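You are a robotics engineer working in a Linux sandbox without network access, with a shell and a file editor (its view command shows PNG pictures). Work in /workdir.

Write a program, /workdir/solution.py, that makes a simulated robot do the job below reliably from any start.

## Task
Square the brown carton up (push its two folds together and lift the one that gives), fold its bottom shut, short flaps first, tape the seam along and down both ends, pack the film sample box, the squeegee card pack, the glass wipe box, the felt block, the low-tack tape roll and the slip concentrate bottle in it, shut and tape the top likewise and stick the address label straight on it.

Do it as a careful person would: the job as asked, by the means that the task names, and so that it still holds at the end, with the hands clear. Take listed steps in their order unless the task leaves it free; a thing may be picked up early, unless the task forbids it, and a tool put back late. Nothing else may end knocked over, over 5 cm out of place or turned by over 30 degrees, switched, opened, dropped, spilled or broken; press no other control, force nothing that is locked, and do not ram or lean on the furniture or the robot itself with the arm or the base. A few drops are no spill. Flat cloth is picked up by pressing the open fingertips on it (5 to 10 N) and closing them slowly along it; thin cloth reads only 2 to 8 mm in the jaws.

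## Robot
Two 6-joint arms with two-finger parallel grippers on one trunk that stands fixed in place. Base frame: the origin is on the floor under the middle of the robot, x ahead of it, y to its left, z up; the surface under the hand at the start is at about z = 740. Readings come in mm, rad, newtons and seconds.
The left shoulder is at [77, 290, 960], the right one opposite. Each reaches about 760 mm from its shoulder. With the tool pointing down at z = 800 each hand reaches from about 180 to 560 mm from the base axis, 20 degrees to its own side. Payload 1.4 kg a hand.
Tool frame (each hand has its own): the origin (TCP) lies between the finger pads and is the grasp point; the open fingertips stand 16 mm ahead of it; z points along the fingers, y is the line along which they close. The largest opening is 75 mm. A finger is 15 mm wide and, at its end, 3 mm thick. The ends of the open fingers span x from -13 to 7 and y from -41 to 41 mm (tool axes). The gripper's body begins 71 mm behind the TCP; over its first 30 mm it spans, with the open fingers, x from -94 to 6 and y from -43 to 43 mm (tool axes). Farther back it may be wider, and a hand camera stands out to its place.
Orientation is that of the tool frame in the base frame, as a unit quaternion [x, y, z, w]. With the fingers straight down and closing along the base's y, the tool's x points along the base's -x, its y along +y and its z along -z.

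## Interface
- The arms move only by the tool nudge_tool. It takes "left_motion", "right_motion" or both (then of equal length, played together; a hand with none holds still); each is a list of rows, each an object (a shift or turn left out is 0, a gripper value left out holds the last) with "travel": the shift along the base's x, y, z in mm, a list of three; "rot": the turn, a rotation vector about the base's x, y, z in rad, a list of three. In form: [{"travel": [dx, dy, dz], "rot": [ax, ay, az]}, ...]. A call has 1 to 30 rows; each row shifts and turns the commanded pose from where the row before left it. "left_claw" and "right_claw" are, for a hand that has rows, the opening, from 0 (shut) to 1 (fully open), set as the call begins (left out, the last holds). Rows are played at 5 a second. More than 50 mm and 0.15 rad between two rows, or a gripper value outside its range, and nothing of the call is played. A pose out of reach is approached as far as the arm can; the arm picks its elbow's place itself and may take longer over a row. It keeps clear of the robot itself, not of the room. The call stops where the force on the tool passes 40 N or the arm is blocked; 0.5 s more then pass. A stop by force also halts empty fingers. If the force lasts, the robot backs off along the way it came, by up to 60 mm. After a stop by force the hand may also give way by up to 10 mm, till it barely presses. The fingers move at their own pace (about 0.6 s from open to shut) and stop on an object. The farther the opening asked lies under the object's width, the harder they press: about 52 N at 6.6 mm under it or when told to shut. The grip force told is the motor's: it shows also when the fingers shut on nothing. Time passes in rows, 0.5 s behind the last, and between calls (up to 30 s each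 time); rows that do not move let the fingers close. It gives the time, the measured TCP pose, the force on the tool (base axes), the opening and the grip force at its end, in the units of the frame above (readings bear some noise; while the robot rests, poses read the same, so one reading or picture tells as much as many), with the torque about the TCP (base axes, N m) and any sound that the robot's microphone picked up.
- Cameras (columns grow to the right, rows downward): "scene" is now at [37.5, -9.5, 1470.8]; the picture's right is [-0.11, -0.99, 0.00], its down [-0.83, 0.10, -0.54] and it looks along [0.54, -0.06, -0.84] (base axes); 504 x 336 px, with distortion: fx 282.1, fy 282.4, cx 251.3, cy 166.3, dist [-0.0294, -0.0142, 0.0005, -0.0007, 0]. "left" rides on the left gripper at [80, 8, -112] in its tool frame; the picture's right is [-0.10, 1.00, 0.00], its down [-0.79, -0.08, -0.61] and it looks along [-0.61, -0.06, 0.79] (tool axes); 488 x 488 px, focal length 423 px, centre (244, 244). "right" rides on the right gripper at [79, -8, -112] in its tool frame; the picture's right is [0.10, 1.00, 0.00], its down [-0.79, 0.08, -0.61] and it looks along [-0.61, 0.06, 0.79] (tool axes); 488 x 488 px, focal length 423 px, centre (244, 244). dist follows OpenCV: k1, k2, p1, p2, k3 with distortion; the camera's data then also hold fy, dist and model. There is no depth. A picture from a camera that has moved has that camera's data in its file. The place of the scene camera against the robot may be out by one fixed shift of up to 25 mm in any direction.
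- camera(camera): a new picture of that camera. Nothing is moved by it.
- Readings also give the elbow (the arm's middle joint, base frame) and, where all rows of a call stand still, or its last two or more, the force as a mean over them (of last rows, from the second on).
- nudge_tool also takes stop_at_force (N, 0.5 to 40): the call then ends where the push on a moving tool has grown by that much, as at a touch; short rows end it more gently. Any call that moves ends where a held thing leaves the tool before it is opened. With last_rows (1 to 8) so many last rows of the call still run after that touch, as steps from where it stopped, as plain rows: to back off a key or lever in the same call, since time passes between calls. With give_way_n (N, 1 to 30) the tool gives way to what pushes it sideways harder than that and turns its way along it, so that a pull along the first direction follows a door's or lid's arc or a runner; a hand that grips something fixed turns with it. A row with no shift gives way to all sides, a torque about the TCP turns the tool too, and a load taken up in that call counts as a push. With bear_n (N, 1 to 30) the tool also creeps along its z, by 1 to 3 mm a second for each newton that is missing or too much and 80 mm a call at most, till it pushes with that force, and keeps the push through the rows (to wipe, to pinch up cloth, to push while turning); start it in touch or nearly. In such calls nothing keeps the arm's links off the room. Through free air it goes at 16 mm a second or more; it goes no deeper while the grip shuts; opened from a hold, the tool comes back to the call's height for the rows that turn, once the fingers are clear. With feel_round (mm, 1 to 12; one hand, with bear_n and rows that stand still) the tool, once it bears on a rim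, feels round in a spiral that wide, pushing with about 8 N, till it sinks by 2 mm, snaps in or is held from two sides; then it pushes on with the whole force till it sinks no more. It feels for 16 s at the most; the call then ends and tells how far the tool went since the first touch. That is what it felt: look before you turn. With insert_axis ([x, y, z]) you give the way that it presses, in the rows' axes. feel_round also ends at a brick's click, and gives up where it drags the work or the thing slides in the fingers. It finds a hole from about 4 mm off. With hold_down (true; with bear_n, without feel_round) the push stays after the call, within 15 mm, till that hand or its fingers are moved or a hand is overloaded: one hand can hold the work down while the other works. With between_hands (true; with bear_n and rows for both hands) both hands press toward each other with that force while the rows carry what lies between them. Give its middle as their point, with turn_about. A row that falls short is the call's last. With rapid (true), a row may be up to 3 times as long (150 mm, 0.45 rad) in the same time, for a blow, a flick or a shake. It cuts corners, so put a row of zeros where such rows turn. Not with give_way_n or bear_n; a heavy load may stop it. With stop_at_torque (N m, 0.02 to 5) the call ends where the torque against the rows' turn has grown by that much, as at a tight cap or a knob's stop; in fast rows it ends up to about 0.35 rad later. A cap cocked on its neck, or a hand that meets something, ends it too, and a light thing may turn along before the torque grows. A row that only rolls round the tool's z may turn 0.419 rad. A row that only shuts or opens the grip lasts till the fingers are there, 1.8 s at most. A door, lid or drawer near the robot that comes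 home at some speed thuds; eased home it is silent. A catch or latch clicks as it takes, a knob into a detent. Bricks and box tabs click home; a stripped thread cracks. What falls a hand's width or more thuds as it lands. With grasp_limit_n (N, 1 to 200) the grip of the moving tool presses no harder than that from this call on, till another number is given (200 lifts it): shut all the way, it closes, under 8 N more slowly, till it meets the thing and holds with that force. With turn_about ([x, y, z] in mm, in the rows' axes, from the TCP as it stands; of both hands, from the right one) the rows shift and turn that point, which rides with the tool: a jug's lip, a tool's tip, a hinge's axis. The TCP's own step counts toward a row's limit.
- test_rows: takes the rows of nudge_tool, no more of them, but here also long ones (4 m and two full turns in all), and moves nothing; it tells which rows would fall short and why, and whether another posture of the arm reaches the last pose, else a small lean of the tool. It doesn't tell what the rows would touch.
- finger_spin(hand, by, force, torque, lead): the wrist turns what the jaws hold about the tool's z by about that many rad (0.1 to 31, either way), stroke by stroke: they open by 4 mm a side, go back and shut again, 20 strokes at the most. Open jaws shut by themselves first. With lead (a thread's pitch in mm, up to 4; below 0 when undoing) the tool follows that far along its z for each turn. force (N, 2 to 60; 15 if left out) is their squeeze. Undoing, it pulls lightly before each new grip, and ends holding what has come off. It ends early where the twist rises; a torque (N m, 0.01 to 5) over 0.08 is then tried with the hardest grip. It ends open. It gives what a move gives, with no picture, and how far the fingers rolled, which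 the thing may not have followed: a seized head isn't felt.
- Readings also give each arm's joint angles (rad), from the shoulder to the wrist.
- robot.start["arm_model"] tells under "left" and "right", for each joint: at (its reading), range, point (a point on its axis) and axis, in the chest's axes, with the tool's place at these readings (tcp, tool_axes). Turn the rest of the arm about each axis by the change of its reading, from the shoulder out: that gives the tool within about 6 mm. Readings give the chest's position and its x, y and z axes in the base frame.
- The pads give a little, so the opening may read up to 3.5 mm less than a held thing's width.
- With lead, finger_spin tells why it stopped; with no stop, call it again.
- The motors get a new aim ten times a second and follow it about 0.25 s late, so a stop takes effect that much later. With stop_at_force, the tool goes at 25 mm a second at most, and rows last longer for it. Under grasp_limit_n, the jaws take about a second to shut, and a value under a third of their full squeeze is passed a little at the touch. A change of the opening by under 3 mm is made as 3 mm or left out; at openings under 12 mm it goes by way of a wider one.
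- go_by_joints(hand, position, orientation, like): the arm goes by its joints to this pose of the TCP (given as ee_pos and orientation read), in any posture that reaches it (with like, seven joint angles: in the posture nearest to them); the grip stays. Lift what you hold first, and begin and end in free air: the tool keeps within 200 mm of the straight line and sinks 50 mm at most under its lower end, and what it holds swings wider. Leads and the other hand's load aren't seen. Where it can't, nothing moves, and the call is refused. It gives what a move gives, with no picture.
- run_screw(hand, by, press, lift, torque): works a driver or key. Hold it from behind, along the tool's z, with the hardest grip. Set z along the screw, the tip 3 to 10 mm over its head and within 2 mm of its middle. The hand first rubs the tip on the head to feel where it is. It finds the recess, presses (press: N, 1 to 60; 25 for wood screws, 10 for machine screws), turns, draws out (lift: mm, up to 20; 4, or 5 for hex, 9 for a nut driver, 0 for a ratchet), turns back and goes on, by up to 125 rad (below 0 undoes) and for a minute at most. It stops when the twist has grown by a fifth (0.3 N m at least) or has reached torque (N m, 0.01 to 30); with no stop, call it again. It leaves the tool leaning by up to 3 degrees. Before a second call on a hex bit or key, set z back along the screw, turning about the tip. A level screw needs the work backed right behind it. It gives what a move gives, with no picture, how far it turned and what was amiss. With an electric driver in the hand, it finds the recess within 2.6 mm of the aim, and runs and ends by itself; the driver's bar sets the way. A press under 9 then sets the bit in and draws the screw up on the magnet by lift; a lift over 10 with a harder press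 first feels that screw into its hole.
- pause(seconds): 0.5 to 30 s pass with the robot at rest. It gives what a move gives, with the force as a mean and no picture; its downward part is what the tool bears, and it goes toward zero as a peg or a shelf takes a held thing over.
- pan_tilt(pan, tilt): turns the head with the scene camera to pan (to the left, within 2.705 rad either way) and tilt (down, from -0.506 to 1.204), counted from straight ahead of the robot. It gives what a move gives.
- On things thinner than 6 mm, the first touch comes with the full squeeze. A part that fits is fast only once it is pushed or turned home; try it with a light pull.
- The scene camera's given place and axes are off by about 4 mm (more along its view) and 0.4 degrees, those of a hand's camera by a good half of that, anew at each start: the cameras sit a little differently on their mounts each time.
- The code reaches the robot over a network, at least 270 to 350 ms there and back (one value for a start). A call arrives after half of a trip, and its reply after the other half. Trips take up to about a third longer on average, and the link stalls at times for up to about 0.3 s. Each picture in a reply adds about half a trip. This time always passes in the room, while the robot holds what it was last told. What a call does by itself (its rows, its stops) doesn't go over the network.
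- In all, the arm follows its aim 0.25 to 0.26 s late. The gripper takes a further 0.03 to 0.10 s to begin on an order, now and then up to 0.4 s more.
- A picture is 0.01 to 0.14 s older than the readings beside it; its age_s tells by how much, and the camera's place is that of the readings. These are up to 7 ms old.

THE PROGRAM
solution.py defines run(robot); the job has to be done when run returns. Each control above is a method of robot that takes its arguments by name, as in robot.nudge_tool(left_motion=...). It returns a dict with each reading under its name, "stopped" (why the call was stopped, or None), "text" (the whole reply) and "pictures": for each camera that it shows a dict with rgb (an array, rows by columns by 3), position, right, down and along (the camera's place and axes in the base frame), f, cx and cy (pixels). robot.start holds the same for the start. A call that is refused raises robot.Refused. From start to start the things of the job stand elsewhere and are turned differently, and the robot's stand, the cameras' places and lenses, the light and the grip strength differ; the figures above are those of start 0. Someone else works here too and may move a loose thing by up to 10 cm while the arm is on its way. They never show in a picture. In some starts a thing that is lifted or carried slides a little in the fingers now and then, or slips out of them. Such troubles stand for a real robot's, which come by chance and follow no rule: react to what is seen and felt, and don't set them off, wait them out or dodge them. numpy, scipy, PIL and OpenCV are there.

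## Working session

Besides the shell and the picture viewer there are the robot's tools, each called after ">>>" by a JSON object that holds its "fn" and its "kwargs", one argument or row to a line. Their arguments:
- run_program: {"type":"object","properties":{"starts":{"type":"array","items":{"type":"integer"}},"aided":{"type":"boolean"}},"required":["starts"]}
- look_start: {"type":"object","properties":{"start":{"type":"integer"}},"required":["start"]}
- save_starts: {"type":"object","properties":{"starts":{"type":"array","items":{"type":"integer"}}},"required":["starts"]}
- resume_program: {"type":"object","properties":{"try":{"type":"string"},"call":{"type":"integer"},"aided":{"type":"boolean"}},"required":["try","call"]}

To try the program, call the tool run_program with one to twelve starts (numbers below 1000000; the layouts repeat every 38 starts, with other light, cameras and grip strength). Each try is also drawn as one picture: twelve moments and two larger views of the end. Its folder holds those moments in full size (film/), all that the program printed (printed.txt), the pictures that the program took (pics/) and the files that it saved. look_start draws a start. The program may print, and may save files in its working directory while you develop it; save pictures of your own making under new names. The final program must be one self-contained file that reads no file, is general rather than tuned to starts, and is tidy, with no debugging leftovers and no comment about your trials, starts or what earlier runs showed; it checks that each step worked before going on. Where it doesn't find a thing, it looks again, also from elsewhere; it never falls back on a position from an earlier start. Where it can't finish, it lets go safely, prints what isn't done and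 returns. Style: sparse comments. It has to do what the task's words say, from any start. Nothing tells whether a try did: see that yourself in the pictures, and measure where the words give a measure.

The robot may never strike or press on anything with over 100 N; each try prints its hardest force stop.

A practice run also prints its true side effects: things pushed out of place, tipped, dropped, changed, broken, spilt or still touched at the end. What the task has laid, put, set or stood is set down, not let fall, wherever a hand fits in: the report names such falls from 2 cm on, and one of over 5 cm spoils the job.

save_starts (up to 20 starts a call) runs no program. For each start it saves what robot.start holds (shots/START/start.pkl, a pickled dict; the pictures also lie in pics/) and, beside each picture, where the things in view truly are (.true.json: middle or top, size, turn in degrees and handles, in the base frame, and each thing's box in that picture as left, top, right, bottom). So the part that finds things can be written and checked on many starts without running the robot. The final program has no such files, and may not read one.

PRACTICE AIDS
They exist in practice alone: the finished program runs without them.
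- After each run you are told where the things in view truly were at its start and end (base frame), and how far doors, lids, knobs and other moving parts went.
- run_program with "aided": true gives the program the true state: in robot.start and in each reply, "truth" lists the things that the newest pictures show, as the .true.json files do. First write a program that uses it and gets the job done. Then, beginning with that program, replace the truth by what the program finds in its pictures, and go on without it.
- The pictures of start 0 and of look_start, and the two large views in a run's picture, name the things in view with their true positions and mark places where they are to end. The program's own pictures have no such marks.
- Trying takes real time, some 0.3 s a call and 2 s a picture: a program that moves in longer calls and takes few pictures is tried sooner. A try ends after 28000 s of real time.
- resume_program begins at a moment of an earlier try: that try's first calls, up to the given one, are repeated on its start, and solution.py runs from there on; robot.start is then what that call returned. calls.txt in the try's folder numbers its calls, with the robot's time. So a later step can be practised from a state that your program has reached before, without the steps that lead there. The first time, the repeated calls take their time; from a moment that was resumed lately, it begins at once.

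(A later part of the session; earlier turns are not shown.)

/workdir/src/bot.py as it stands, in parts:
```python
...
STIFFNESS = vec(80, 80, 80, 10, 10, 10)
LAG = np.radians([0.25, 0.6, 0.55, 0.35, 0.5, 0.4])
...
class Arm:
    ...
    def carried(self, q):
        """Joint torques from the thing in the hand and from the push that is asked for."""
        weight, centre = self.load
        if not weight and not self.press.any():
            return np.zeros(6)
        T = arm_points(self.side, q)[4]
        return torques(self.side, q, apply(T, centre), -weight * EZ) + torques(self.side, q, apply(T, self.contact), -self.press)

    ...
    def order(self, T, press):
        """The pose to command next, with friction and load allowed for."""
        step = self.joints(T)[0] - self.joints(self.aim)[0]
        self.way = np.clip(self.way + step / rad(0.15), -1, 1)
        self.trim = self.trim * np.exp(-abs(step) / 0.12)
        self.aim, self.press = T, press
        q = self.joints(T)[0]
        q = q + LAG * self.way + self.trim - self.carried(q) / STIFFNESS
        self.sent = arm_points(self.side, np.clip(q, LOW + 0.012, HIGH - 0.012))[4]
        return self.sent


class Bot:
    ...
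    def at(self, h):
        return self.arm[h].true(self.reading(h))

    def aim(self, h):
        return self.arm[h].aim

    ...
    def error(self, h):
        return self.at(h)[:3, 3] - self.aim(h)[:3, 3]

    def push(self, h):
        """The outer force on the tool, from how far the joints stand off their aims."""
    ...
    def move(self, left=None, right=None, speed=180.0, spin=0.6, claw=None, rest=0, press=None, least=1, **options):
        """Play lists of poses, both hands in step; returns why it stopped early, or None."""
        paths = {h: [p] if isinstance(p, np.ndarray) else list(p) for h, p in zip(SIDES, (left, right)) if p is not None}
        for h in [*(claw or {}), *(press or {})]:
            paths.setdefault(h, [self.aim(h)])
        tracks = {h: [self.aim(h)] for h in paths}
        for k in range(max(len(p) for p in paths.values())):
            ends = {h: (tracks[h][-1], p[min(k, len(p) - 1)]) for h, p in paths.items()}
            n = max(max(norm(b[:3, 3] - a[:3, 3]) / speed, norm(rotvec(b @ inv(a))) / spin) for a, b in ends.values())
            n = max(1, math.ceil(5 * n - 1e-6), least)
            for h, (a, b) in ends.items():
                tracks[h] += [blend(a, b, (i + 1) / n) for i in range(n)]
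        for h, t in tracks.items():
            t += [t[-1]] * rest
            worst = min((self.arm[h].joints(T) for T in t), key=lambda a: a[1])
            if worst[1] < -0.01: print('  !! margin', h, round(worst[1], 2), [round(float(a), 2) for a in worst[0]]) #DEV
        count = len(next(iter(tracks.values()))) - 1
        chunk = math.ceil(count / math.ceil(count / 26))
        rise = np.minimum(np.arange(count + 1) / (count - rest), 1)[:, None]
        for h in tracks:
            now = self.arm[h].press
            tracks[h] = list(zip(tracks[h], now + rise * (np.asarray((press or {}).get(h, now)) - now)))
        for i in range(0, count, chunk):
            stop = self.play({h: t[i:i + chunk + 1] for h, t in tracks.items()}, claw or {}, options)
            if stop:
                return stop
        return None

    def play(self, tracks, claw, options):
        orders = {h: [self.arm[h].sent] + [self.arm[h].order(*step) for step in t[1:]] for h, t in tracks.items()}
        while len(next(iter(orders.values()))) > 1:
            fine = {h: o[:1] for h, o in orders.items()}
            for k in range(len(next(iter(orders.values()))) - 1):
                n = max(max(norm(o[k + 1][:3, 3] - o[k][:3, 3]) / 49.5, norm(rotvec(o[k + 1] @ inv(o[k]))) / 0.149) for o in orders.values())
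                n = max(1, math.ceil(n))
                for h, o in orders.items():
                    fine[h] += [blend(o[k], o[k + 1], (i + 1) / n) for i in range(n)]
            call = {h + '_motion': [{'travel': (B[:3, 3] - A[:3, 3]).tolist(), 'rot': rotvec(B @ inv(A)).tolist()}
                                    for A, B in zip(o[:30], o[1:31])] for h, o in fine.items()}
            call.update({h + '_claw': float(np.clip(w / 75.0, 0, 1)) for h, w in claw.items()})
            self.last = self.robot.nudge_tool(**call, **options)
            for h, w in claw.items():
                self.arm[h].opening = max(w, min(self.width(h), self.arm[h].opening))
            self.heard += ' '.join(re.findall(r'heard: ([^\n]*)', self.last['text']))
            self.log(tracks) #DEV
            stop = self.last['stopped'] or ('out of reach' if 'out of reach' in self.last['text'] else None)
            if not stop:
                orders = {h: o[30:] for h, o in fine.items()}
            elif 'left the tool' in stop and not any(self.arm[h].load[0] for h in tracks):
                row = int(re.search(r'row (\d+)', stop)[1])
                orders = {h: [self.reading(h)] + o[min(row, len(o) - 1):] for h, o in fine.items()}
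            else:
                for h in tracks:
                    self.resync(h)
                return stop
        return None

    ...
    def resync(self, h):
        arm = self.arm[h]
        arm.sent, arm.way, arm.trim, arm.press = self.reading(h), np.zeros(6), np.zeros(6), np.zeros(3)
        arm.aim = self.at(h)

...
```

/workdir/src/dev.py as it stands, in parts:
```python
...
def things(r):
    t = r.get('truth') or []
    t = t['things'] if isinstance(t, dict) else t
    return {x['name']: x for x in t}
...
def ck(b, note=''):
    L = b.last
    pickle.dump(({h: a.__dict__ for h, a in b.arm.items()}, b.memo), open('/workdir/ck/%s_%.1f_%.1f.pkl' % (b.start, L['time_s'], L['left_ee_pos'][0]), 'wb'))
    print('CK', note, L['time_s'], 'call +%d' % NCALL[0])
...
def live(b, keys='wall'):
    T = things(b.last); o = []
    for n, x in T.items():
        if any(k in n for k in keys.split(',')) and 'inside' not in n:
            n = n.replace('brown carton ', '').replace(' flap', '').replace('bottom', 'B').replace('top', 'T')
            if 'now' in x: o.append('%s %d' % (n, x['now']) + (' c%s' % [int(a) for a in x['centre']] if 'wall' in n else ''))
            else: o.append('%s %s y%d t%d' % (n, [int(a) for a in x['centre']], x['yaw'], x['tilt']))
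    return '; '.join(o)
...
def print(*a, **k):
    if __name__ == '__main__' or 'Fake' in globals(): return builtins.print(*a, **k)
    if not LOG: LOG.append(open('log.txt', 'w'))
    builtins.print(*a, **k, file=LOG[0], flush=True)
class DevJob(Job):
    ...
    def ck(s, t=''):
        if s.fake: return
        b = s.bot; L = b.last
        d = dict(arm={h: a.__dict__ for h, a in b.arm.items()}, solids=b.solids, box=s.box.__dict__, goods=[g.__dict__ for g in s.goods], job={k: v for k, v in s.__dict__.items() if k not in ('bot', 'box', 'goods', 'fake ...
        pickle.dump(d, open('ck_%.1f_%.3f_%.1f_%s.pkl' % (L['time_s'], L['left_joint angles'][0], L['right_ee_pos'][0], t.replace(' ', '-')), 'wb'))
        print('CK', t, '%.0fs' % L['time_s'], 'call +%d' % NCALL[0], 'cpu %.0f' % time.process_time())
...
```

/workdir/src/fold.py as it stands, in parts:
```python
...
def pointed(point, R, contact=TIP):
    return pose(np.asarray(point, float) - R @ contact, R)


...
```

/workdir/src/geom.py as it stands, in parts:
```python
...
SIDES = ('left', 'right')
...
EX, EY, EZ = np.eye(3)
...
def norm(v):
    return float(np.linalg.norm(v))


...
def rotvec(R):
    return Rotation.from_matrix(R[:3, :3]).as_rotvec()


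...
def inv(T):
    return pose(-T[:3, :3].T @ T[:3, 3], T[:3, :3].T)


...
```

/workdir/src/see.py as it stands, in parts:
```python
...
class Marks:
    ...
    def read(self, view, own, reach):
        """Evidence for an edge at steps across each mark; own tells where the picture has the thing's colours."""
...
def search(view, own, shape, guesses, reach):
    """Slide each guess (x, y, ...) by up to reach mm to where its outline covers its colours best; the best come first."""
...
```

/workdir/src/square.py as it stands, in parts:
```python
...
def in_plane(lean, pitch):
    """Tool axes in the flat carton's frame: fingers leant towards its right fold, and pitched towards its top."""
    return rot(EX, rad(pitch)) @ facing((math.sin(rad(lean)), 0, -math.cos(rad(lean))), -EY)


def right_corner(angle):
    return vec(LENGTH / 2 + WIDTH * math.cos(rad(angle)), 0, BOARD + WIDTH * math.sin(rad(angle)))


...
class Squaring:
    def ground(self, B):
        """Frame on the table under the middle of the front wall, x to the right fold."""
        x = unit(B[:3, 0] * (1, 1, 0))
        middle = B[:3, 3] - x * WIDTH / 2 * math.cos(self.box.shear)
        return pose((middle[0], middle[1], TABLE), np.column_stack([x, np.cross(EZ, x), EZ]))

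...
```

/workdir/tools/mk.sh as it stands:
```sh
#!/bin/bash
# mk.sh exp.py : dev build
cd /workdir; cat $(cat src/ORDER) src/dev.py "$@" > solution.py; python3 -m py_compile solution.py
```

```bash
cd /workdir && cat runs/059_start15/log.txt | cut -c1-260
```

```text
resume /workdir/runs/056_start15/ck_92.9_-0.810_211.0_begun.pkl
8 8
CK touch 106s call +5 cpu 1
p14 l lead 62 rot 0.24 dq [  6.   1.  -0.  -9. -22.   5.] F[2.6, 13.5, 1.9] r lead 73 rot 0.29 dq [  6.   1.  -2.  -5. -27.   6.] F[-0.5, -13.5, 0.0] right wall 2 c[446, -148, 744]; left wall 2 c[445, 72, 748]; back wall 178 c[446, -113, 751]
 up l lead 62 rot 0.24 dq [  6.   1.  -0.  -9. -22.   5.] F[-1.0, 14.0, 3.7] r lead 76 rot 0.29 dq [  6.  -2.  -2.  -3. -27.   6.] F[1.5, -14.0, -2.9] right wall 2 c[446, -148, 745]; left wall 2 c[445, 72, 749]; back wall 178 c[446, -113, 752]
 dn l lead 62 rot 0.24 dq [  6.   1.  -0.  -9. -22.   5.] F[-0.7, 13.8, 4.3] r lead 72 rot 0.28 dq [  6.   1.  -1.  -5. -27.   6.] F[-0.1, -13.3, 1.7] right wall 2 c[446, -148, 745]; left wall 2 c[445, 72, 748]; back wall 178 c[446, -113, 752]
p17 l lead 76 rot 0.30 dq [  8.   1.  -1. -10. -27.   6.] F[2.4, 15.4, 4.8] r lead 87 rot 0.34 dq [  8.   0.  -1.  -6. -32.   8.] F[0.2, -15.1, 1.6] right wall 2 c[446, -148, 745]; left wall 2 c[445, 72, 748]; back wall 178 c[446, -113, 751]
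 up l lead 76 rot 0.30 dq [  8.   1.  -1. -10. -27.   6.] F[1.3, 15.9, 5.2] r lead 91 rot 0.34 dq [  8.  -3.  -1.  -5. -32.   8.] F[-0.6, -17.3, -3.2] right wall 2 c[447, -148, 746]; left wall 2 c[446, 72, 749]; back wall 178 c[447, -113, 752]
 dn l lead 76 rot 0.30 dq [  8.   1.  -1. -10. -27.   6.] F[1.8, 16.7, 3.8] r lead 87 rot 0.34 dq [  8.   1.  -1.  -6. -32.   8.] F[4.1, -16.1, 1.1] right wall 2 c[447, -148, 744]; left wall 2 c[446, 72, 748]; back wall 178 c[447, -113, 751]
p20 l lead 89 rot 0.35 dq [  9.   1.  -1. -11. -32.   7.] F[-1.5, 18.4, 4.6] r lead 102 rot 0.40 dq [  9.   0.  -1.  -7. -38.   9.] F[-0.5, -20.1, 0.4] right wall 2 c[447, -148, 744]; left wall 2 c[446, 72, 748]; back wall 178 c[447, -113, 751]
 up l lead 89 rot 0.35 dq [  9.   1.  -1. -11. -32.   7.] F[-4.3, 18.2, 4.3] r lead 107 rot 0.41 dq [  9.  -3.  -2.  -5. -38.   9.] F[-2.6, -19.0, -2.7] right wall 2 c[447, -148, 745]; left wall 2 c[446, 72, 749]; back wall 177 c[447, -113, 752]
 dn l lead 89 rot 0.35 dq [  9.   1.  -1. -11. -32.   8.] F[-3.8, 19.1, 3.5] r lead 102 rot 0.40 dq [  9.   0.  -1.  -7. -38.   9.] F[-0.1, -19.9, 1.0] right wall 2 c[448, -148, 745]; left wall 2 c[447, 72, 749]; back wall 177 c[448, -113, 752]
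p22 l lead 98 rot 0.39 dq [ 10.   1.  -1. -12. -35.   8.] F[-5.4, 20.8, 4.5] r lead 112 rot 0.44 dq [ 10.   0.  -1.  -8. -42.  10.] F[0.3, -20.8, 1.3] right wall 2 c[448, -148, 745]; left wall 2 c[447, 72, 749]; back wall 177 c[448, -113, 752]
 up l lead 98 rot 0.39 dq [ 10.   1.  -1. -12. -35.   8.] F[-3.4, 20.9, 4.7] r lead 117 rot 0.45 dq [ 10.  -3.  -2.  -5. -42.  10.] F[1.7, -21.2, -2.3] right wall 2 c[448, -148, 745]; left wall 2 c[447, 72, 749]; back wall 177 c[448, -113, 753]
 dn l lead 98 rot 0.39 dq [ 10.   1.  -1. -12. -35.   8.] F[-1.7, 21.1, 4.0] r lead 112 rot 0.44 dq [ 10.   0.  -1.  -8. -41.  10.] F[-3.5, -21.4, 1.9] right wall 2 c[448, -148, 745]; left wall 2 c[447, 72, 749]; back wall 177 c[448, -113, 752]
p24 l lead 107 rot 0.43 dq [ 11.   0.  -1. -13. -38.   9.] F[-1.6, 23.3, 4.2] r lead 122 rot 0.48 dq [ 11.   0.  -1.  -8. -45.  11.] F[-4.9, -22.6, 2.2] right wall 2 c[448, -148, 745]; left wall 2 c[447, 72, 749]; back wall 177 c[448, -113, 752]
 up l lead 107 rot 0.43 dq [ 11.   0.  -1. -13. -38.   9.] F[-2.1, 22.7, 4.1] r lead 127 rot 0.48 dq [ 11.  -3.  -2.  -6. -45.  11.] F[-0.9, -22.7, -1.4] right wall 2 c[449, -148, 745]; left wall 2 c[447, 72, 749]; back wall 177 c[448, -113, 753]
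 dn l lead 107 rot 0.43 dq [ 11.   0.  -1. -13. -38.   9.] F[-2.8, 23.2, 4.3] r lead 122 rot 0.48 dq [ 11.   0.  -1.  -8. -45.  11.] F[2.4, -23.3, 2.1] right wall 2 c[449, -148, 745]; left wall 2 c[448, 72, 749]; back wall 177 c[449, -113, 752]
p26 l lead 116 rot 0.46 dq [ 12.   0.  -1. -14. -41.  10.] F[4.0, 25.2, 3.1] r lead 132 rot 0.52 dq [ 12.   0.  -1.  -8. -49.  12.] F[0.2, -25.4, 0.8] right wall 2 c[449, -148, 745]; left wall 2 c[448, 72, 749]; back wall 177 c[449, -113, 752]
 up l lead 116 rot 0.46 dq [ 12.   0.  -1. -14. -41.   9.] F[-0.8, 25.6, 3.8] r lead 137 rot 0.53 dq [ 12.  -3.  -2.  -6. -49.  12.] F[0.6, -23.9, -2.3] right wall 2 c[449, -148, 745]; left wall 2 c[448, 72, 750]; back wall 177 c[449, -113, 753]
 dn l lead 116 rot 0.46 dq [ 12.   0.  -1. -14. -41.   9.] F[-0.1, 24.9, 4.0] r lead 132 rot 0.52 dq [ 12.   0.  -1.  -9. -49.  12.] F[-1.5, -26.7, 1.9] right wall 2 c[450, -148, 745]; left wall 2 c[448, 72, 750]; back wall 177 c[449, -113, 753]
   >> [133.1] stopped in row 2 (right hand): the arm was blocked (hand on something outside); the commanded pose is now the measured one
p28 l lead 0 rot 0.00 dq [0. 0. 0. 0. 0. 0.] F[-0.6, 0.2, 0.4] r lead 0 rot 0.00 dq [0. 0. 0. 0. 0. 0.] F[-0.6, -0.3, 0.3] right wall 2 c[448, -149, 744]; left wall 2 c[448, 72, 748]; back wall 178 c[448, -113, 751]
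 up l lead 1 rot 0.01 dq [ 0. -0.  0. -0.  0. -0.] F[1.2, 1.3, 1.0] r lead 8 rot 0.03 dq [ 0. -2.  0.  2.  3. -1.] F[5.1, -0.6, -1.0] right wall 2 c[445, -148, 744]; left wall 2 c[447, 72, 748]; back wall 178 c[446, -113, 751]
time_s: 134.5
left_ee_pos: [444.1, 150.9, 757.1]
left_orientation: [-0.002, 0.977, -0.201, 0.067]
left_contact_force: [1.2, 1.3, 1.0]
left_ft_torque: [0.19, 0.07, -0.01]
left_width: 0.0
left_grasp_force: 39.6
left_joint angles: [0.201, 0.773, 0.0, 1.738, 0.403, 1.203, 0.246]
left_elbow: [259.8, 258.9, 1148.9]
right_ee_pos: [443.1, -224.3, 758.1]
right_orientation: [0.007, 0.993, 0.08, 0.085]
right_contact_force: [5.1, -0.6, -1.0]
right_ft_torque: [-0.1, -0.02, 0.05]
right_width: 0.0
right_grasp_force: 40.9
right_joint angles: [0.12, 0.712, 0.0, 1.787, 0.454, 1.435, 0.148]
right_elbow: [251.1, -277.0, 1160.1]
right joints allow a turn about the tool's z of: [1.92, -2.269]
chest position: [0.1, -0.1, 959.8]
chest axes: [[1.0, 0.0, 0.0], [0.0, 1.0, 0.0], [0.0, 0.0, 1.0]]
head pan, tilt: [0.002, 1.002]
stops so far: 1
```

```bash
cd /workdir && sed -n 54,60p runs/059_start15/calls.txt && python3 - <<'EOF'
import re
s=open('src/bot.py').read()
s=s.replace("q = q + LAG * self.way + self.trim - self.carried(q) / STIFFNESS","q = q + LAG * self.way + self.trim - np.clip(self.carried(q) / STIFFNESS, -0.43, 0.43)")
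s=s.replace("""            if not stop:
                orders = {h: o[30:]""","""            if not stop and any(norm(self.push(h)) > 18 + norm(self.last[h + '_contact_force']) for h in SIDES):
                stop = 'the push gave way'
            if not stop:
                orders = {h: o[30:]""")
s=s.replace("""                for h in tracks:
                    self.resync(h)
                return stop""","""                for h in SIDES if re.search('blocked|gave way', stop) else tracks:
                    self.resync(h)
                return stop""")
open('src/bot.py','w').write(s)
EOF
cat > exp/p4.py <<'EOF'
def run(robot):
    j=DevJob(robot); b=j.bot; box=j.box
    F = j.ground(box.pose); x = F[:3, 0]
    def R(lean, a): 
        R = in_plane(lean, 8)
        return F @ pointed(right_corner(a) + (np.interp(a, (2, 25), (3, 7)), 0, 0) + R[:, 2] * np.interp(a, (2, 14, 25), (9.2, 10, 12)), R)
    def rep(t): print(t, 'e', b.error('right'), b.error('left'), 'r', np.degrees(rotvec(b.at('right') @ inv(b.aim('right')))), 'F', b.push('right'), live(b), b.last['stopped'])
    for lean, f in ((-6, 12), (-6, 16), (-4, 16), (-8, 16), (-6, 19), (-6, 22), (-4, 22), (-8, 22)):
        b.move(right=R(lean, 2.2), press={'left': f * x - 2 * EZ, 'right': -f * x + 0.5 * EZ}, least=8); rep('p %d %d' % (lean, f))
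        b.move(right=R(lean, 6), speed=10); rep('  6')
        b.move(right=R(lean, 11), speed=10); rep('  11')
        w = things(b.last).get('brown carton left wall', {}).get('now', 0)
        if w > 6.5: break
        b.move(right=R(lean, 2.2), press={'left': 2 * x - 2 * EZ, 'right': -2 * x}, speed=25); rep('  dn')
    j.ck('opened')
EOF
tools/mk.sh exp/p4.py && python3 tools/dry.py runs/059_start15/ck_*touch.pkl 2>&1 | tail -3 | cut -c1-200
```

```text
54 100.7 s nudge_tool
55 101.9 s nudge_tool
56 102.9 s nudge_tool
57 104.4 s nudge_tool
58 105.6 s nudge_tool
59 108.0 s nudge_tool
60 109.5 s nudge_tool
  11 e [-0.2  0.   0. ] [-0.1  0.  -0. ] r [0. 0. 0.] F [ 0. -0. -0.]  None
  dn e [-0.2  0.  -0. ] [-0.1  0.  -0. ] r [0. 0. 0.] F [ 0. -2. -0.]  None
dry: 33 calls, 71 s sim, 1.2 s cpu
```

>>> {"fn": "resume_program", "kwargs": {
  "try": "059_start15",
  "call": 58,
  "aided": true
}}

```text
start 15: the program ran to its end; ended at 121 s after 7 calls; force stops 0; side effects: kit carton is still touched; kit carton right is still touched; kit carton left is still touched; picture: runs/060_start15/film.png
truly, at the start (base frame, mm): brown carton middle [445.0, 35.0, 742.0], turned -90.0 degrees; film sample box middle [599.0, 401.0, 758.0], turned -113.0 degrees; brown carton inside top [400.0, 35.0, 818.0], turned -90.0 degrees; squeegee card pack middle [481.0, 327.0, 749.0], turned 11.0 degrees; glass wipe box middle [629.0, 127.0, 754.0], turned 49.0 degrees; felt block middle [365.0, 252.0, 752.0], turned 155.0 degrees; low-tack tape roll middle [314.0, 398.0, 749.0], turned 112.0 degrees; slip concentrate bottle middle [697.0, 279.0, 775.0], turned -142.0 degrees; brown carton left bottom flap middle [360.0, 70.0, 748.0], turned to 0.0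 degrees (shut 90.0, open 0.0); brown carton back bottom flap middle [356.0, -115.0, 751.0], turned to 0.0 degrees (shut 90.0, open 0.0); brown carton front bottom flap middle [356.0, 35.0, 742.0], turned to 0.0 degrees (shut 90.0, open 0.0); brown carton left wall middle [445.0, 70.0, 748.0], turned to 2.0 degrees (shut 90.0, open 0.0); brown carton back wall middle [445.0, -115.0, 751.0], turned to 178.0 degrees (shut 90.0, open 0.0); brown carton left top flap middle [530.0, 70.0, 748.0], turned to 0.0 degrees (shut 90.0, open 0.0); brown carton front top flap middle [534.0, 35.0, 742.0], turned to 0.0 degrees (shut 90.0, open 0.0); brown carton back top flap middle [534.0, -115.0, 751.0], turned to 0.0 degrees (shut 90.0, open 0.0)
truly, at the end (base frame, mm): film sample box middle [599.0, 401.0, 758.0], turned -113.0 degrees; brown carton inside top [403.0, 35.0, 818.0], turned -90.0 degrees; squeegee card pack middle [481.0, 327.0, 749.0], turned 11.0 degrees; glass wipe box middle [629.0, 127.0, 754.0], turned 49.0 degrees; felt block middle [365.0, 252.0, 752.0], turned 155.0 degrees; low-tack tape roll middle [314.0, 398.0, 749.0], turned 112.0 degrees; slip concentrate bottle middle [697.0, 279.0, 775.0], turned -142.0 degrees; address label middle [630.0, -285.0, 815.0], turned -90.0 degrees; brown carton right wall middle [449.0, -149.0, 755.0], turned to 9.9 degrees (shut 90.0, open 0.0); brown carton left wall middle [447.0, 72.0, 759.0], turned to 9.9 degrees (shut 90.0, open 0.0); brown carton back wall middle [448.0, -112.0, 771.0], turned to 170.1 degrees (shut 90.0, open 0.0); brown carton right bottom flap middle [364.0, -149.0, 755.0], turned to -0.0 degrees (shut 90.0, open 0.0); brown carton left bottom flap middle [362.0, 72.0, 759.0], turned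 to 0.0 degrees (shut 90.0, open 0.0); brown carton left top flap middle [532.0, 73.0, 759.0], turned to 0.0 degrees (shut 90.0, open 0.0); brown carton back bottom flap middle [359.0, -113.0, 771.0], turned to 0.0 degrees (shut 90.0, open 0.0); brown carton back top flap middle [537.0, -111.0, 771.0], turned to 0.0 degrees (shut 90.0, open 0.0)
truly, parts that move: brown carton left bottom flap turns from 90 (shut) to 0 (open) degrees: 0 at the start, 0 to 0 on the way, 0 at the end; brown carton back bottom flap turns from 90 (shut) to 0 (open) degrees: 0 at the start, 0 to 0 on the way, 0 at the end; brown carton front bottom flap turns from 90 (shut) to 0 (open) degrees: 0 at the start, 0 to 0 on the way, 0 at the end; brown carton left wall turns from 90 (shut) to 0 (open) degrees: 2 at the start, 2 to 9.9 on the way, 9.9 at the end; brown carton back wall turns from 90 (shut) to 0 (open) degrees: 178 at the start, 170.1 to 178 on the way, 170.1 at the end; brown carton left top flap turns from 90 (shut) to 0 (open) degrees: 0 at the start, 0 to 0 on the way, 0 at the end; brown carton front top flap turns from 90 (shut) to 0 (open) degrees: 0 at the start, 0 to 0 on the way, 0 at the end; brown carton back top flap turns from 90 (shut) to 0 (open) degrees: 0 at the start, 0 to 0 on the way, 0 at the end
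```

```bash
cd /workdir && cat runs/060_start15/log.txt | cut -c1-260
```

```text
resume /workdir/runs/059_start15/ck_105.6_0.185_442.8_touch.pkl
p -6 12 e [ 0.7 -0.3  1. ] [ 1.9  1.3 -0. ] r [ 0.3 -0.2  0. ] F [  0.1 -12.    0. ] right wall 2 c[446, -149, 744]; left wall 2 c[445, 71, 748]; back wall 178 c[446, -114, 751] None
  6 e [ 1.  -0.4 -2.4] [ 1.9  1.4 -0.1] r [ 0.3 -0.   0. ] F [  0.2 -11.9  -1.4] right wall 2 c[446, -149, 749]; left wall 2 c[445, 71, 750]; back wall 178 c[446, -114, 755] None
  11 e [ 1.8 -0.7 -1.5] [ 1.9  1.4 -0.1] r [ 0.4 -0.   0.2] F [  0.1 -12.   -0.7] right wall 2 c[446, -149, 760]; left wall 2 c[446, 71, 752]; back wall 178 c[446, -113, 765] None
  dn e [-0.6  1.7  0.7] [2.7 0.2 1.5] r [ 0.7 -0.2  0.4] F [ 0.2 -1.6  0. ] right wall 2 c[445, -150, 744]; left wall 2 c[446, 71, 749]; back wall 178 c[445, -114, 751] None
p -6 16 e [-0.5 -0.3  0.1] [ 1.7  1.5 -0.2] r [-1.  -0.3  0.1] F [  0.4 -16.3  -1.2] right wall 2 c[445, -149, 744]; left wall 2 c[446, 71, 749]; back wall 178 c[445, -114, 751] None
  6 e [ 4.  -0.2 -0.6] [ 1.7  1.6 -0.4] r [-0.9 -0.8  0.1] F [  0.6 -16.2  -1.4] right wall 5 c[449, -149, 749]; left wall 5 c[447, 71, 752]; back wall 174 c[448, -114, 759] None
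  11 e [ 3.6 -0.7 -1. ] [ 1.7  1.6 -0.4] r [-0.7 -1.   0.2] F [  0.9 -16.2  -1.9] right wall 9 c[449, -149, 755]; left wall 9 c[447, 72, 759]; back wall 170 c[448, -112, 771] None
CK opened 121s call +7 cpu 1
```

```bash
cd /workdir
cat src/fold.py src/tape.py src/turn.py
```

```text
# ---------------------------------------------------------------- folding

RIDGES = np.array([(-44, 12, -46), (-44, -12, -46), (4, 17, -46), (4, -17, -46)], float)


def pointed(point, R, contact=TIP):
    return pose(np.asarray(point, float) - R @ contact, R)


def leaning(heading, lean, roll=0.0):
    """Tool axes with the fingers leant from straight down towards a heading; the camera is on top at no roll."""
    d = vec(math.cos(heading), math.sin(heading), 0)
    return facing(d * math.sin(lean) - EZ * math.cos(lean), d * math.cos(lean) + EZ * math.sin(lean)) @ rot(EZ, roll)


def sole_path(C, heading, roll, angles):
    """Poses that bear down on a flap's free edge with a flank of the shut fingers; heading 0 is tips inward."""
    toes = math.copysign(1, math.cos(heading))
    R = leaning(heading - math.pi / 2, rad(55), roll)
    ridges = RIDGES @ R.T
    rise = np.arctan2(ridges[:, 2], toes * ridges[:, 1])
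    ridge = unit(RIDGES[np.argmin(rise)])
    reach = abs(math.cos(rise.min())) / max(abs((R @ ridge)[1]), 0.5)
    for angle in angles:
        slope = rad(np.interp(angle, (0, 15, 35), (16, 10, 0)))
        want = -toes * slope + rad(np.interp(angle, (65, 95), (0, 13 * (toes > 0))))
        contact = TIP + ridge * 26 * reach + vec(5 * np.sign(ridge[0]), 3 * np.sign(ridge[1]), -2)
        T = pointed(rot(EX, rad(angle)) @ (0, BOARD, FLAP), rot(EX, toes * (want - rise.min())) @ R, contact)
        yield C @ T, contact, C[:3, :3] @ (0, -math.tan(slope), -1)


class Folding:
    def choose(self, options, what, least=0.0):
        """The best of (score, ...) options."""
        best = max(options, key=lambda o: o[0], default=None)
        if best is None or best[0] < least:
            raise Trouble('found no way to ' + what + ('' if best is None else ' (%.0f)' % best[0]))
        print('   choose', what, [round(a, 2) if isinstance(a, float) else a for a in best if isinstance(a, (int, float, str))]) #DEV
        return best[1:]

    def aside(self, h):
        return pose((210, SIGN[h] * 470, 1010), facing((0.25, 0, -1), -EX))

    def alone(self, h, T, **how):
        """Bring one hand to T with the other out of its way."""
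        b, o = self.bot, OTHER[h]
        near = b.gaps(h, b.posture(h, T), skip=[*b.solids, 'table'])[0] < 90
        b.travel(**{h: T}, **({o: self.aside(o)} if near else {}), **how)

    def together(self, **how):
        try:
            self.bot.travel(**how)
        except Trouble:
            self.bot.travel(left=self.aside('left'))
            self.bot.travel(**how)

    def stand_up(self, end, goals):
        """Pinch the upper flap at one end of the lying carton and stand the carton with that end up."""
        b, box = self.bot, self.box
        wall = max(LONG, key=lambda w: box.crease(w, end)[2, 3])

        def pinch(tilt, slant, along, side):
            return box.crease(wall, end, -tilt) @ pose((along, BOARD / 2, 55), facing((math.sin(slant), 0, -math.cos(slant)), side * EX))

        def way(start, goal):
            inward = -(goal @ inv(box.pose) @ box.crease(wall, end))[:3, 1]
            A, B = shifted(start, 45 * EZ), shifted(goal, 30 * EZ + 25 * inward)
            return [shifted(blend(A, B, t), 45 * math.sin(math.pi * t) * EZ) for t in np.linspace(0, 1, 9)] + [shifted(goal, 12 * EZ + 18 * inward)]

        def options():
            for h, tilt, slant, along, side in itertools.product(SIDES, (15, 25), range(-60, 61, 15), (-40, 0, 40), (1, -1)):
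                grip, held = pinch(rad(tilt), rad(slant), along, side), inv(box.pose) @ pinch(0, rad(slant), along, side)
                first = min(b.merit(h, [grip], skip=['carton', 'arm']), b.merit(h, [grip @ pose((0, 0, -55))], opening=60, skip=['arm']))
                for cost, goal in goals if first > 0 else []:
                    path = [T @ held for T in way(grip @ inv(held), goal)]
                    score = min(first, b.merit(h, path + [goal @ held @ pose((0, 0, -40))], skip=['carton', 'arm']))
                    yield score - 0.1 * (tilt - 15) - 0.03 * abs(along) - cost, h, tilt, slant, along, grip, held, path, goal
        h, tilt, _, _, grip, held, path, goal = self.choose(options(), 'stand the carton up')
        arm = b.arm[h]
        astride = shifted(grip, -0.9 * tilt * EZ)
        self.alone(h, astride @ pose((0, 0, -55)), claw={h: 60})
        b.settle(h)
        b.move(**{h: astride}, speed=60)
        b.move(**{h: grip}, claw={h: 0}, least=3, rest=2)
        arm.load = (1.0, inv(held)[:3, 3])
        self.note('pinched') #DEV
        b.move(**{h: path[:-1]}, speed=110, spin=0.45, rest=2)
        self.note('path') #DEV
        b.move(**{h: [path[-1], shifted(goal, -4 * EZ) @ held]}, speed=35)
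        self.note('down') #DEV
        arm.load = (0.0, np.zeros(3))
        b.move(claw={h: 30}, rest=2)
        self.note('open') #DEV
        b.move(**{h: goal @ held @ pose((0, 0, -40))}, speed=70)
        box.pose = goal
        self.survey()

    def soles(self, wall, end, angle, hands, shifts):
        """Ways to fold a flap inward, each with its score."""
        b, box = self.bot, self.box
        angles = np.linspace(deg(box.flaps[wall, end]), angle, 10)
        rest = {'carton': box.solids(but=[(wall, end)] + [(w, end) for w in RIM if box.flaps[w, end] > rad(30)])}
        for h, shift, heading, roll in itertools.product(hands, shifts, (0, 20, -20, 180, 160, 200), range(-90, 91, 30)):
            C = shifted(box.crease(wall, end), shift * self.seam(end)[:3, 0])
            steps = list(sole_path(C, rad(heading), rad(roll), angles))
            sweep = [shifted(steps[0][0], 30 * EZ)] + [T for T, _, _ in steps[::3]]
            score = b.merit(h, sweep, skip=['arm'], opening=0, instead=rest)
            yield score - 10 * abs(math.sin(rad(heading))) - 0.04 * (abs(roll) + abs(shift)), h, heading, roll, sweep, steps

    def pins(self, wall, end, beside):
        """Ways to hold a flap down with the left fingertips while the one on the wall beside is folded."""
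        b, box = self.bot, self.box
        C, leftward = box.crease(wall, end), self.seam(end)[:3, 0]
        away = np.sign(C[:3, 0] @ (leftward if wall in LONG else C[:3, 3] - box.crease(beside, end)[:3, 3]))
        rest = {'carton': box.solids(but=[(wall, end)])}
        angles = np.linspace(min(box.flaps[wall, end], rad(85)), math.pi / 2, 3)
        for out, veer, lean, roll in itertools.product((65, 85) if wall in LONG else (20, 32), (0, 20, -20), (15, 30, 45, 55), (180, 135, 225, 90, -90)):
            R = leaning(heading_of(-leftward) + rad(veer), rad(lean), rad(roll))
            poses = [pointed(apply(box.crease(wall, end, a), (away * out, BOARD, 50)), R) for a in angles]
            poses = [shifted(poses[0], z * EZ) for z in (60, 15)] + poses
            yield b.merit('left', poses[::2], skip=['arm', 'fingers'], opening=0, instead=rest) - 0.03 * lean, (out, veer, lean, roll), poses

    def pairs(self, soles, pins):
        b = self.bot
        soles, pins = (sorted(options, key=lambda o: -o[0])[:n] for options, n in ((soles, 20), (pins, 50)))
        down, up = (b.arm['left'].balls(np.array([b.posture('left', o[-1][k]) for o in pins]), 0) for k in (-1, 0))
        for score, *_, sweep, steps in soles:
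            right = [b.arm['right'].balls(b.posture('right', T), 0) for T in sweep]
            room = np.min([ball_gaps(down, r) for r in right] + [ball_gaps(up, right[0])], 0) - 8
            for (own, how, poses), gap in zip(pins, room):
                yield min(score, own, gap) + 0.1 * min(own, gap, 25), str((score, _, own, how, gap)), sweep, steps, poses

    def press_flap(self, wall, end, dwell=3.0, pinned=None):
        """Fold a flap inward; the left hand keeps the flap on the wall named by pinned down meanwhile."""
        b, box = self.bot, self.box
        what = 'fold the %s %s flap' % (wall, end)
        if pinned:
            h, soles = 'right', self.soles(wall, end, 86, ['right'], (-15, -45, -70))
            _, sweep, steps, pin = self.choose(self.pairs(soles, self.pins(pinned, end, wall)), what, -8)
            self.together(left=pin[0], right=sweep[0], claw={'left': 0, 'right': 0})
            b.move(left=pin[1], speed=80)
            b.settle('left', within=2)
            b.move(left=pin[2:], press={'left': -(6.5 if pinned in LONG else 3.5) * EZ}, speed=35)
            self.note('pinned') #DEV
        else:
            h, *_, sweep, steps = self.choose(self.soles(wall, end, 86, SIDES, [0]), what, -8)
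            self.alone(h, sweep[0], claw={h: 0})
        b.settle(h, within=2.5)
        b.move(**{h: steps[0][0]}, speed=50)
        force = 5.5 if wall in SHORT else 8.0
        for i in (1, 4, 7):
            b.arm[h].contact = steps[i + 1][1]
            b.move(**{h: [T for T, _, _ in steps[i:i + 3]]}, press={h: force * steps[i + 2][2]}, speed=35)
            self.note('press') #DEV
        b.pause(dwell)
        b.move(**{h: [T for T, _, _ in steps[-2:3:-1]] + [shifted(steps[4][0], 35 * EZ)]}, press={h: np.zeros(3)}, speed=90)
        b.arm[h].contact = TIP
        box.flaps[wall, end] = rad(47)
        if pinned:
            b.move(left=pin[-2::-1], press={'left': np.zeros(3)}, speed=80)
        self.survey()

    def break_crease(self, wall, end, depth, gap, dwell=0.0):
        """With a finger each side of the wall, bend the flap well past level so that it stays down."""
        b, box = self.bot, self.box
        C = box.crease(wall, end)

        def options():
            for h, side, lean in itertools.product(SIDES, (1, -1), range(-45, 46, 5)):
                R = facing((math.sin(rad(lean)), 0, -math.cos(rad(lean))), side * EX)
                poses = [C @ pointed((0.5 * depth * math.tan(rad(lean)), -15, z), R) for z in (65, 20, 0, -depth)]
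                rest = {'carton': [box.flap(w, end) for w in LONG]}
                score = min(b.merit(h, poses, skip=['carton', 'arm'], opening=60), b.merit(h, poses, skip=['arm'], opening=60, instead=rest) + 8)
                yield score - 0.1 * abs(lean), h, lean, poses
        h, _, (above, touch, level, deep) = self.choose(options(), 'set the %s %s flap' % (wall, end))
        self.alone(h, above, claw={h: 60})
        b.settle(h, within=2)
        b.move(**{h: [touch, level]}, press={h: -7 * EZ}, speed=50)
        self.note('level') #DEV
        b.move(**{h: deep}, press={h: -6 * EZ}, speed=40)
        self.note('deep') #DEV
        b.move(claw={h: gap}, press={h: -4 * EZ}, rest=2)
        self.note('squeezed') #DEV
        if dwell:
            b.pause(dwell)
        b.move(claw={h: 60}, rest=2)
        b.move(**{h: [level, above]}, press={h: np.zeros(3)}, speed=90)
        box.flaps[wall, end] = rad(90)
        self.survey()


# ---------------------------------------------------------------- taping

ROLL, ROLLER, ROLLER_RADIUS = vec(38, 9, 0), vec(142, -50, -1), 12.0
GUN_LEVEL = TABLE + 29
GUN_SOLIDS = [((-16, -45, -29), (92, 63, 29)), ((-153, -30, -15), (-16, -8, 15)), ((85, -63, -29), (154, -15, 25))]
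GUN_BALLS = np.array([(38 + 30 * math.cos(a), 9 + 30 * math.sin(a), 0, 30) for a in np.arange(6) * math.pi / 3]
                     + [(x, -19, 0, 17) for x in (-140, -110, -80, -50, -25)]
                     + [(x, y, z, 15) for x, y in ((140, -48), (112, -42), (85, -40)) for z in (-14, 12)])
FIRST_GRIP = pose((-68, -19, -6), facing(-EZ, -EX))
WORK_GRIP = pose((-50, -19, -6), facing(-EZ, EX))
END_ROLL, TAIL, LEAN_IN, LEAN_OUT = LENGTH / 2 + BOARD + ROLLER_RADIUS, 58.0, -20.0, 44.0


def gun_at(S, s, z, lean):
    """The gun with its roller's axis at (s, z) over the seam S and its handle leant forward by lean."""
    x, y = vec(-math.sin(lean), 0, -math.cos(lean)), vec(-math.cos(lean), 0, math.sin(lean))
    return S @ pointed((s, 0, z), np.column_stack([x, y, np.cross(x, y)]), ROLLER)


class Taping:
    def gun_lies(self, G):
        self.gun = G
        self.bot.solids['gun'] = [block(G, *corners) for corners in GUN_SOLIDS]

    def grip_gun(self, grip):
        b, arm = self.bot, self.bot.arm['right']
        self.alone('right', shifted(self.gun @ grip, 60 * EZ), claw={'right': 60})
        b.settle('right')
        self.find_gun(grip)
        b.move(right=shifted(self.gun @ grip, 30 * EZ), speed=80)
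        b.move(right=self.gun @ grip, speed=80)
        b.settle('right', within=2, tries=1)
        b.move(claw={'right': 0}, rest=3)
        arm.load = (4.3, apply(inv(grip), (20, 0, 0)))
        arm.holds = np.c_[apply(inv(grip), GUN_BALLS[:, :3]), GUN_BALLS[:, 3]]
        del b.solids['gun']
        b.move(right=shifted(self.gun @ grip, 45 * EZ), speed=60)

    def lay_gun(self, G, grip):
        b, arm = self.bot, self.bot.arm['right']
        b.move(right=shifted(G @ grip, 25 * EZ), speed=100)
        b.move(right=G @ grip, speed=40)
        arm.load, arm.holds = (0.0, np.zeros(3)), np.zeros((0, 4))
        b.move(right=G @ grip, rest=1)
        b.move(claw={'right': 60}, rest=2)
        b.move(right=shifted(G @ grip, 60 * EZ), speed=120)
        self.gun_lies(G)

    def turn_gun(self):
        self.grip_gun(FIRST_GRIP)
        self.lay_gun(shifted(turned(self.gun, EZ, rad(50), apply(self.gun, ROLL)), (-50, -30, 0)), FIRST_GRIP)

    def seam(self, end):
        """Frame on the shut flaps: x along the seam from right to left, z up."""
        B = self.box.pose
        x = unit(B[:3, 0] * (1, 1, 0))
        x = x * np.sign(x @ (-0.4, 1, 0))
        return pose(apply(B, (0, 0, END[end] * (RIM['front'] + BOARD))), np.column_stack([x, np.cross(EZ, x), EZ]))

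    def tape_path(self, S):
        marks = ((-165, -40, LEAN_IN), (-END_ROLL, -TAIL, LEAN_IN), (-END_ROLL, 0, LEAN_IN), (0, 12, 0),
                 (105, 12, LEAN_OUT - 12), (END_ROLL, -TAIL, LEAN_OUT), (END_ROLL + 30, -TAIL, LEAN_OUT - 20))
        return [gun_at(S, s, z, rad(lean)) @ WORK_GRIP for s, z, lean in marks]

    def seam_hold(self, S, z):
        return S @ pointed((55, 0, z), leaning(math.pi, rad(40), math.pi))

    def side_hold(self, S):
        """Where the left hand can bear on the carton while the gun goes down the far end."""
        b = self.bot
        gun = b.arm['right'].balls(np.array([b.posture('right', T) for T in self.tape_path(S)[4:]]), 22)
        for s, heading, lean, roll in itertools.product((-60, 0, 60), (90, 120, 150), (35, 55), (180, 120)):
            T = S @ pointed((s, -50, 0), leaning(rad(heading), rad(lean), rad(roll)))
            poses = [shifted(T, 12 * EZ), shifted(T, 45 * EZ)]
            score = b.merit('left', poses, skip=['arm', 'carton'], opening=0)
            if score > 0:
                score = min(score, ball_gaps(gun, b.arm['left'].balls(b.posture('left', T), 0)).min() - 10)
            yield score - 0.02 * (abs(s) + lean), s, heading, lean, roll, T

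    def roll_to(self, S, s, z, lean, force, speed=35.0):
        """Run the roller to a place, bearing on the carton with a force given in the seam's axes."""
        b = self.bot
        goal, push = gun_at(S, s, z, rad(lean)) @ WORK_GRIP, S[:3, :3] @ force
        b.move(right=goal, press={'right': push}, speed=speed, spin=0.35, least=3)
        miss = self.roller(S) - (s, 0, z)
        free = np.asarray(force) == 0
        if abs(miss[free]).max() > 3:
            b.move(right=shifted(goal, -S[:3, :3] @ np.clip(miss * free, -10, 10)), speed=30)
        self.rep(S, (s, z)) #DEV

    def roller(self, S):
        return apply(inv(S) @ self.bot.at('right') @ inv(WORK_GRIP), ROLLER)

    def tape(self, end):
        b, box = self.bot, self.box
        S = self.seam(end)
        b.arm['right'].contact = apply(inv(WORK_GRIP), ROLLER)
        b.travel(right=self.tape_path(S)[0], left=self.seam_hold(S, 80), claw={'left': 64}, speed=180)
        b.settle('left')
        b.move(left=self.seam_hold(S, 38), speed=60)
        b.move(left=self.seam_hold(S, 20), press={'left': -10 * EZ}, speed=30)
        b.move(left=self.seam_hold(S, 0), press={'left': -16 * EZ}, claw={'left': 26}, speed=18)
        for wall in RIM:
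            box.flaps[wall, end] = rad(90)
        self.survey()
        self.ck('held') #DEV
        S = self.seam(end)
        b.move(right=gun_at(S, -END_ROLL - 14, -TAIL, rad(LEAN_IN)) @ WORK_GRIP, speed=60)
        b.settle('right')
        self.roll_to(S, -END_ROLL, -TAIL, LEAN_IN, (0, 0, 0), speed=20)
        self.roll_to(S, -END_ROLL, -TAIL, LEAN_IN, (5.5, 0, 0))
        self.roll_to(S, -END_ROLL, -25, LEAN_IN, (5.5, 0, 0))
        self.roll_to(S, -END_ROLL, -9, LEAN_IN, (4.5, 0, 0), speed=15)
        self.roll_to(S, -END_ROLL, -9, LEAN_IN, (0, 0, 0))
        b.move(right=[gun_at(S, s, z, rad(LEAN_IN)) @ WORK_GRIP for s, z in ((-END_ROLL - 3, 8), (-119, 17))], speed=30)
        self.roll_to(S, -106, 14, LEAN_IN, (0, 0, 0), speed=20)
        self.roll_to(S, -106, 12, LEAN_IN, (0, 0, -6))
        self.roll_to(S, -50, 12, -8, (0, 0, -7))
        self.roll_to(S, 8, 12, 0, (0, 0, -9))
        b.move(press={'left': np.zeros(3)}, least=3)
        b.move(left=shifted(b.aim('left'), S[:3, :3] @ (30, 0, 50)), speed=80)
        b.travel(left=self.aside('left'), claw={'left': 0})
        self.roll_to(S, 60, 12, 18, (0, 0, -7))
        self.roll_to(S, 104, 12, LEAN_OUT - 12, (0, 0, -5.5), speed=25)
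        self.survey()
        *_, hold = self.choose(self.side_hold(S), 'hold the carton')
        b.travel(left=shifted(hold, 45 * EZ))
        b.move(left=hold, speed=50)
        b.move(press={'left': -15 * EZ}, least=4)
        self.ck('side') #DEV
        self.roll_to(S, 104, 12, LEAN_OUT - 12, (0, 0, 0))
        b.move(right=[gun_at(S, s, z, rad(LEAN_OUT)) @ WORK_GRIP for s, z in ((121, 15), (END_ROLL + 4, 6))], speed=30)
        self.roll_to(S, END_ROLL + 2, -10, LEAN_OUT, (0, 0, 0), speed=20)
        self.roll_to(S, END_ROLL, -10, LEAN_OUT, (-4.5, 0, 0))
        self.roll_to(S, END_ROLL, -TAIL, LEAN_OUT, (-5.5, 0, 0), speed=25)
        self.ck('down') #DEV
        self.cut(S)

    def cut(self, S):
        b = self.bot
        b.heard = ''
        for lean in (36, 29, 22, 15):
            self.roll_to(S, END_ROLL + 0.4 * (LEAN_OUT - lean), -TAIL, lean, (-3, 0, 0))
            if 'snap' in b.heard:
                break
        self.roll_to(S, END_ROLL + 25, -TAIL, lean, (0, 0, 0))
        b.move(press={'left': np.zeros(3)}, least=3)
        b.move(left=shifted(b.aim('left'), 50 * EZ), right=gun_at(S, END_ROLL + 40, -TAIL + 30, rad(lean)) @ WORK_GRIP, speed=60)
        b.arm['right'].contact = TIP
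        b.travel(left=self.aside('left'))
        b.travel(right=shifted(self.gun @ WORK_GRIP, 60 * EZ))
        self.lay_gun(self.gun, WORK_GRIP)


# ---------------------------------------------------------------- moving the carton

class Turning:
    def clasps(self, path, spot, axis):
        """Ways to hold the carton between two fingertips on a line through spot, along a path of poses."""
        b, box = self.bot, self.box
        half = (LENGTH * axis[0] + WIDTH * axis[1]) / 2 + BOARD
        marks = path[::max(1, (len(path) - 1) // 3)]
        rooms = [{'carton': [(T @ inv(box.pose) @ P, size) for P, size in box.solids()]} for T in marks]
        side = np.sign(sum(T[:3, :3] @ axis for T in marks) @ (-0.2, 1, 0))

        def tips(h, poses, lean, off, roll, gap):
            n = axis * side * SIGN[h]
            return [pointed(apply(T, spot + n * (half + gap)), leaning(heading_of(T[:3, :3] @ -n) + rad(off), rad(lean), rad(roll))) for T in poses]

        def options(h):
            for way in itertools.product((20, 35, 50, 65, 75), (0, -20, 20, -40, 40), range(-180, 180, 30)):
                score = 25.0
                for T, room in zip(tips(h, marks, *way, 0), rooms):
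                    score = min(score, b.merit(h, [T], skip=['arm', 'fingers'], opening=0, instead=room)) if score > 0 else score
                if score > 0:
                    score = min(score, b.merit(h, tips(h, marks[::3], *way, 30), skip=['arm', 'carton'], opening=0) + 10)
                yield score - 0.04 * abs(way[1]) + 0.03 * way[0], way
        best = {h: max(options(h), key=lambda o: o[0]) for h in SIDES}
        print('   clasp', best) #DEV
        return min(score for score, _ in best.values()), lambda h, poses, gap: tips(h, poses, *best[h][1], gap)

    def lead(self, path, tips, force, speed):
        b = self.bot

        def squeeze(T, f):
            inward = {h: unit(tips(h, [T], 0)[0][:3, 3] - tips(h, [T], 1)[0][:3, 3]) for h in SIDES}
            return {h: f * inward[h] for h in SIDES}
        b.travel(**{h: tips(h, path[:1], 30)[0] for h in SIDES}, claw={'left': 0, 'right': 0})
        b.move(**{h: tips(h, path[:1], 12) for h in SIDES}, speed=60)
        b.settle(*SIDES)
        b.move(**{h: tips(h, path[:1], 2) for h in SIDES}, speed=25)
        b.move(press=squeeze(path[0], force), least=8)
        self.note('clasped') #DEV
        for i in range(1, len(path), 2):
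            part = path[i:i + 2]
            if b.move(**{h: tips(h, part, 2) for h in SIDES}, press=squeeze(part[-1], force), speed=speed) or norm(b.error('left') - b.error('right')) > 25:
                return
            self.tipnote() #DEV
        b.move(press=squeeze(path[-1], 0), least=8)
        b.move(**{h: tips(h, path[-1:], 30) for h in SIDES}, speed=50)
        self.box.pose = path[-1]
        self.survey()

    def lay_down(self):
        """Tip the carton, which stands on its top flaps, away from the robot onto a long wall."""
        B = self.box.pose
        ahead = B[:3, 1] * np.sign(B[:3, 1] @ (1, 0.5, 0))
        pivot = B[:3, 3] - 50 * ahead - 5 * EZ
        steps = ((0, 0, 0), (10, 6, 20), (20, 12, 37), (30, 18, 49), (40, 24, 57), (55, 30, 62), (65, 55, 50), (75, 75, 28), (90, 85, 5))
        path = [shifted(turned(B, np.cross(EZ, ahead), rad(a), pivot), on * ahead + up * EZ) for a, on, up in steps]
        score, tips = self.clasps(path, apply(inv(B), pivot), EX)
        self.lead(path, tips, 11.0, 35)

    def move_box(self, goal):
        """Slide the standing carton to another place between two fingertips."""
        B = self.box.pose
        path = [blend(B, goal, t) for t in np.linspace(0, 1, 5)]
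        step = abs((goal[:3, 3] - B[:3, 3]) @ B[:3, :3])
        ways = [(*self.clasps(path, spot, axis), axis) for spot, axis in ((vec(0, 45, 0), EX), (vec(0, -45, 0), EX), (vec(0, 0, 0), EY))]
        tips, = self.choose([(score + 10 * (step @ axis) / (norm(step) + 1), tips) for score, tips, axis in ways], 'move the carton')
        self.lead(path, tips, 7.0, 40)
```

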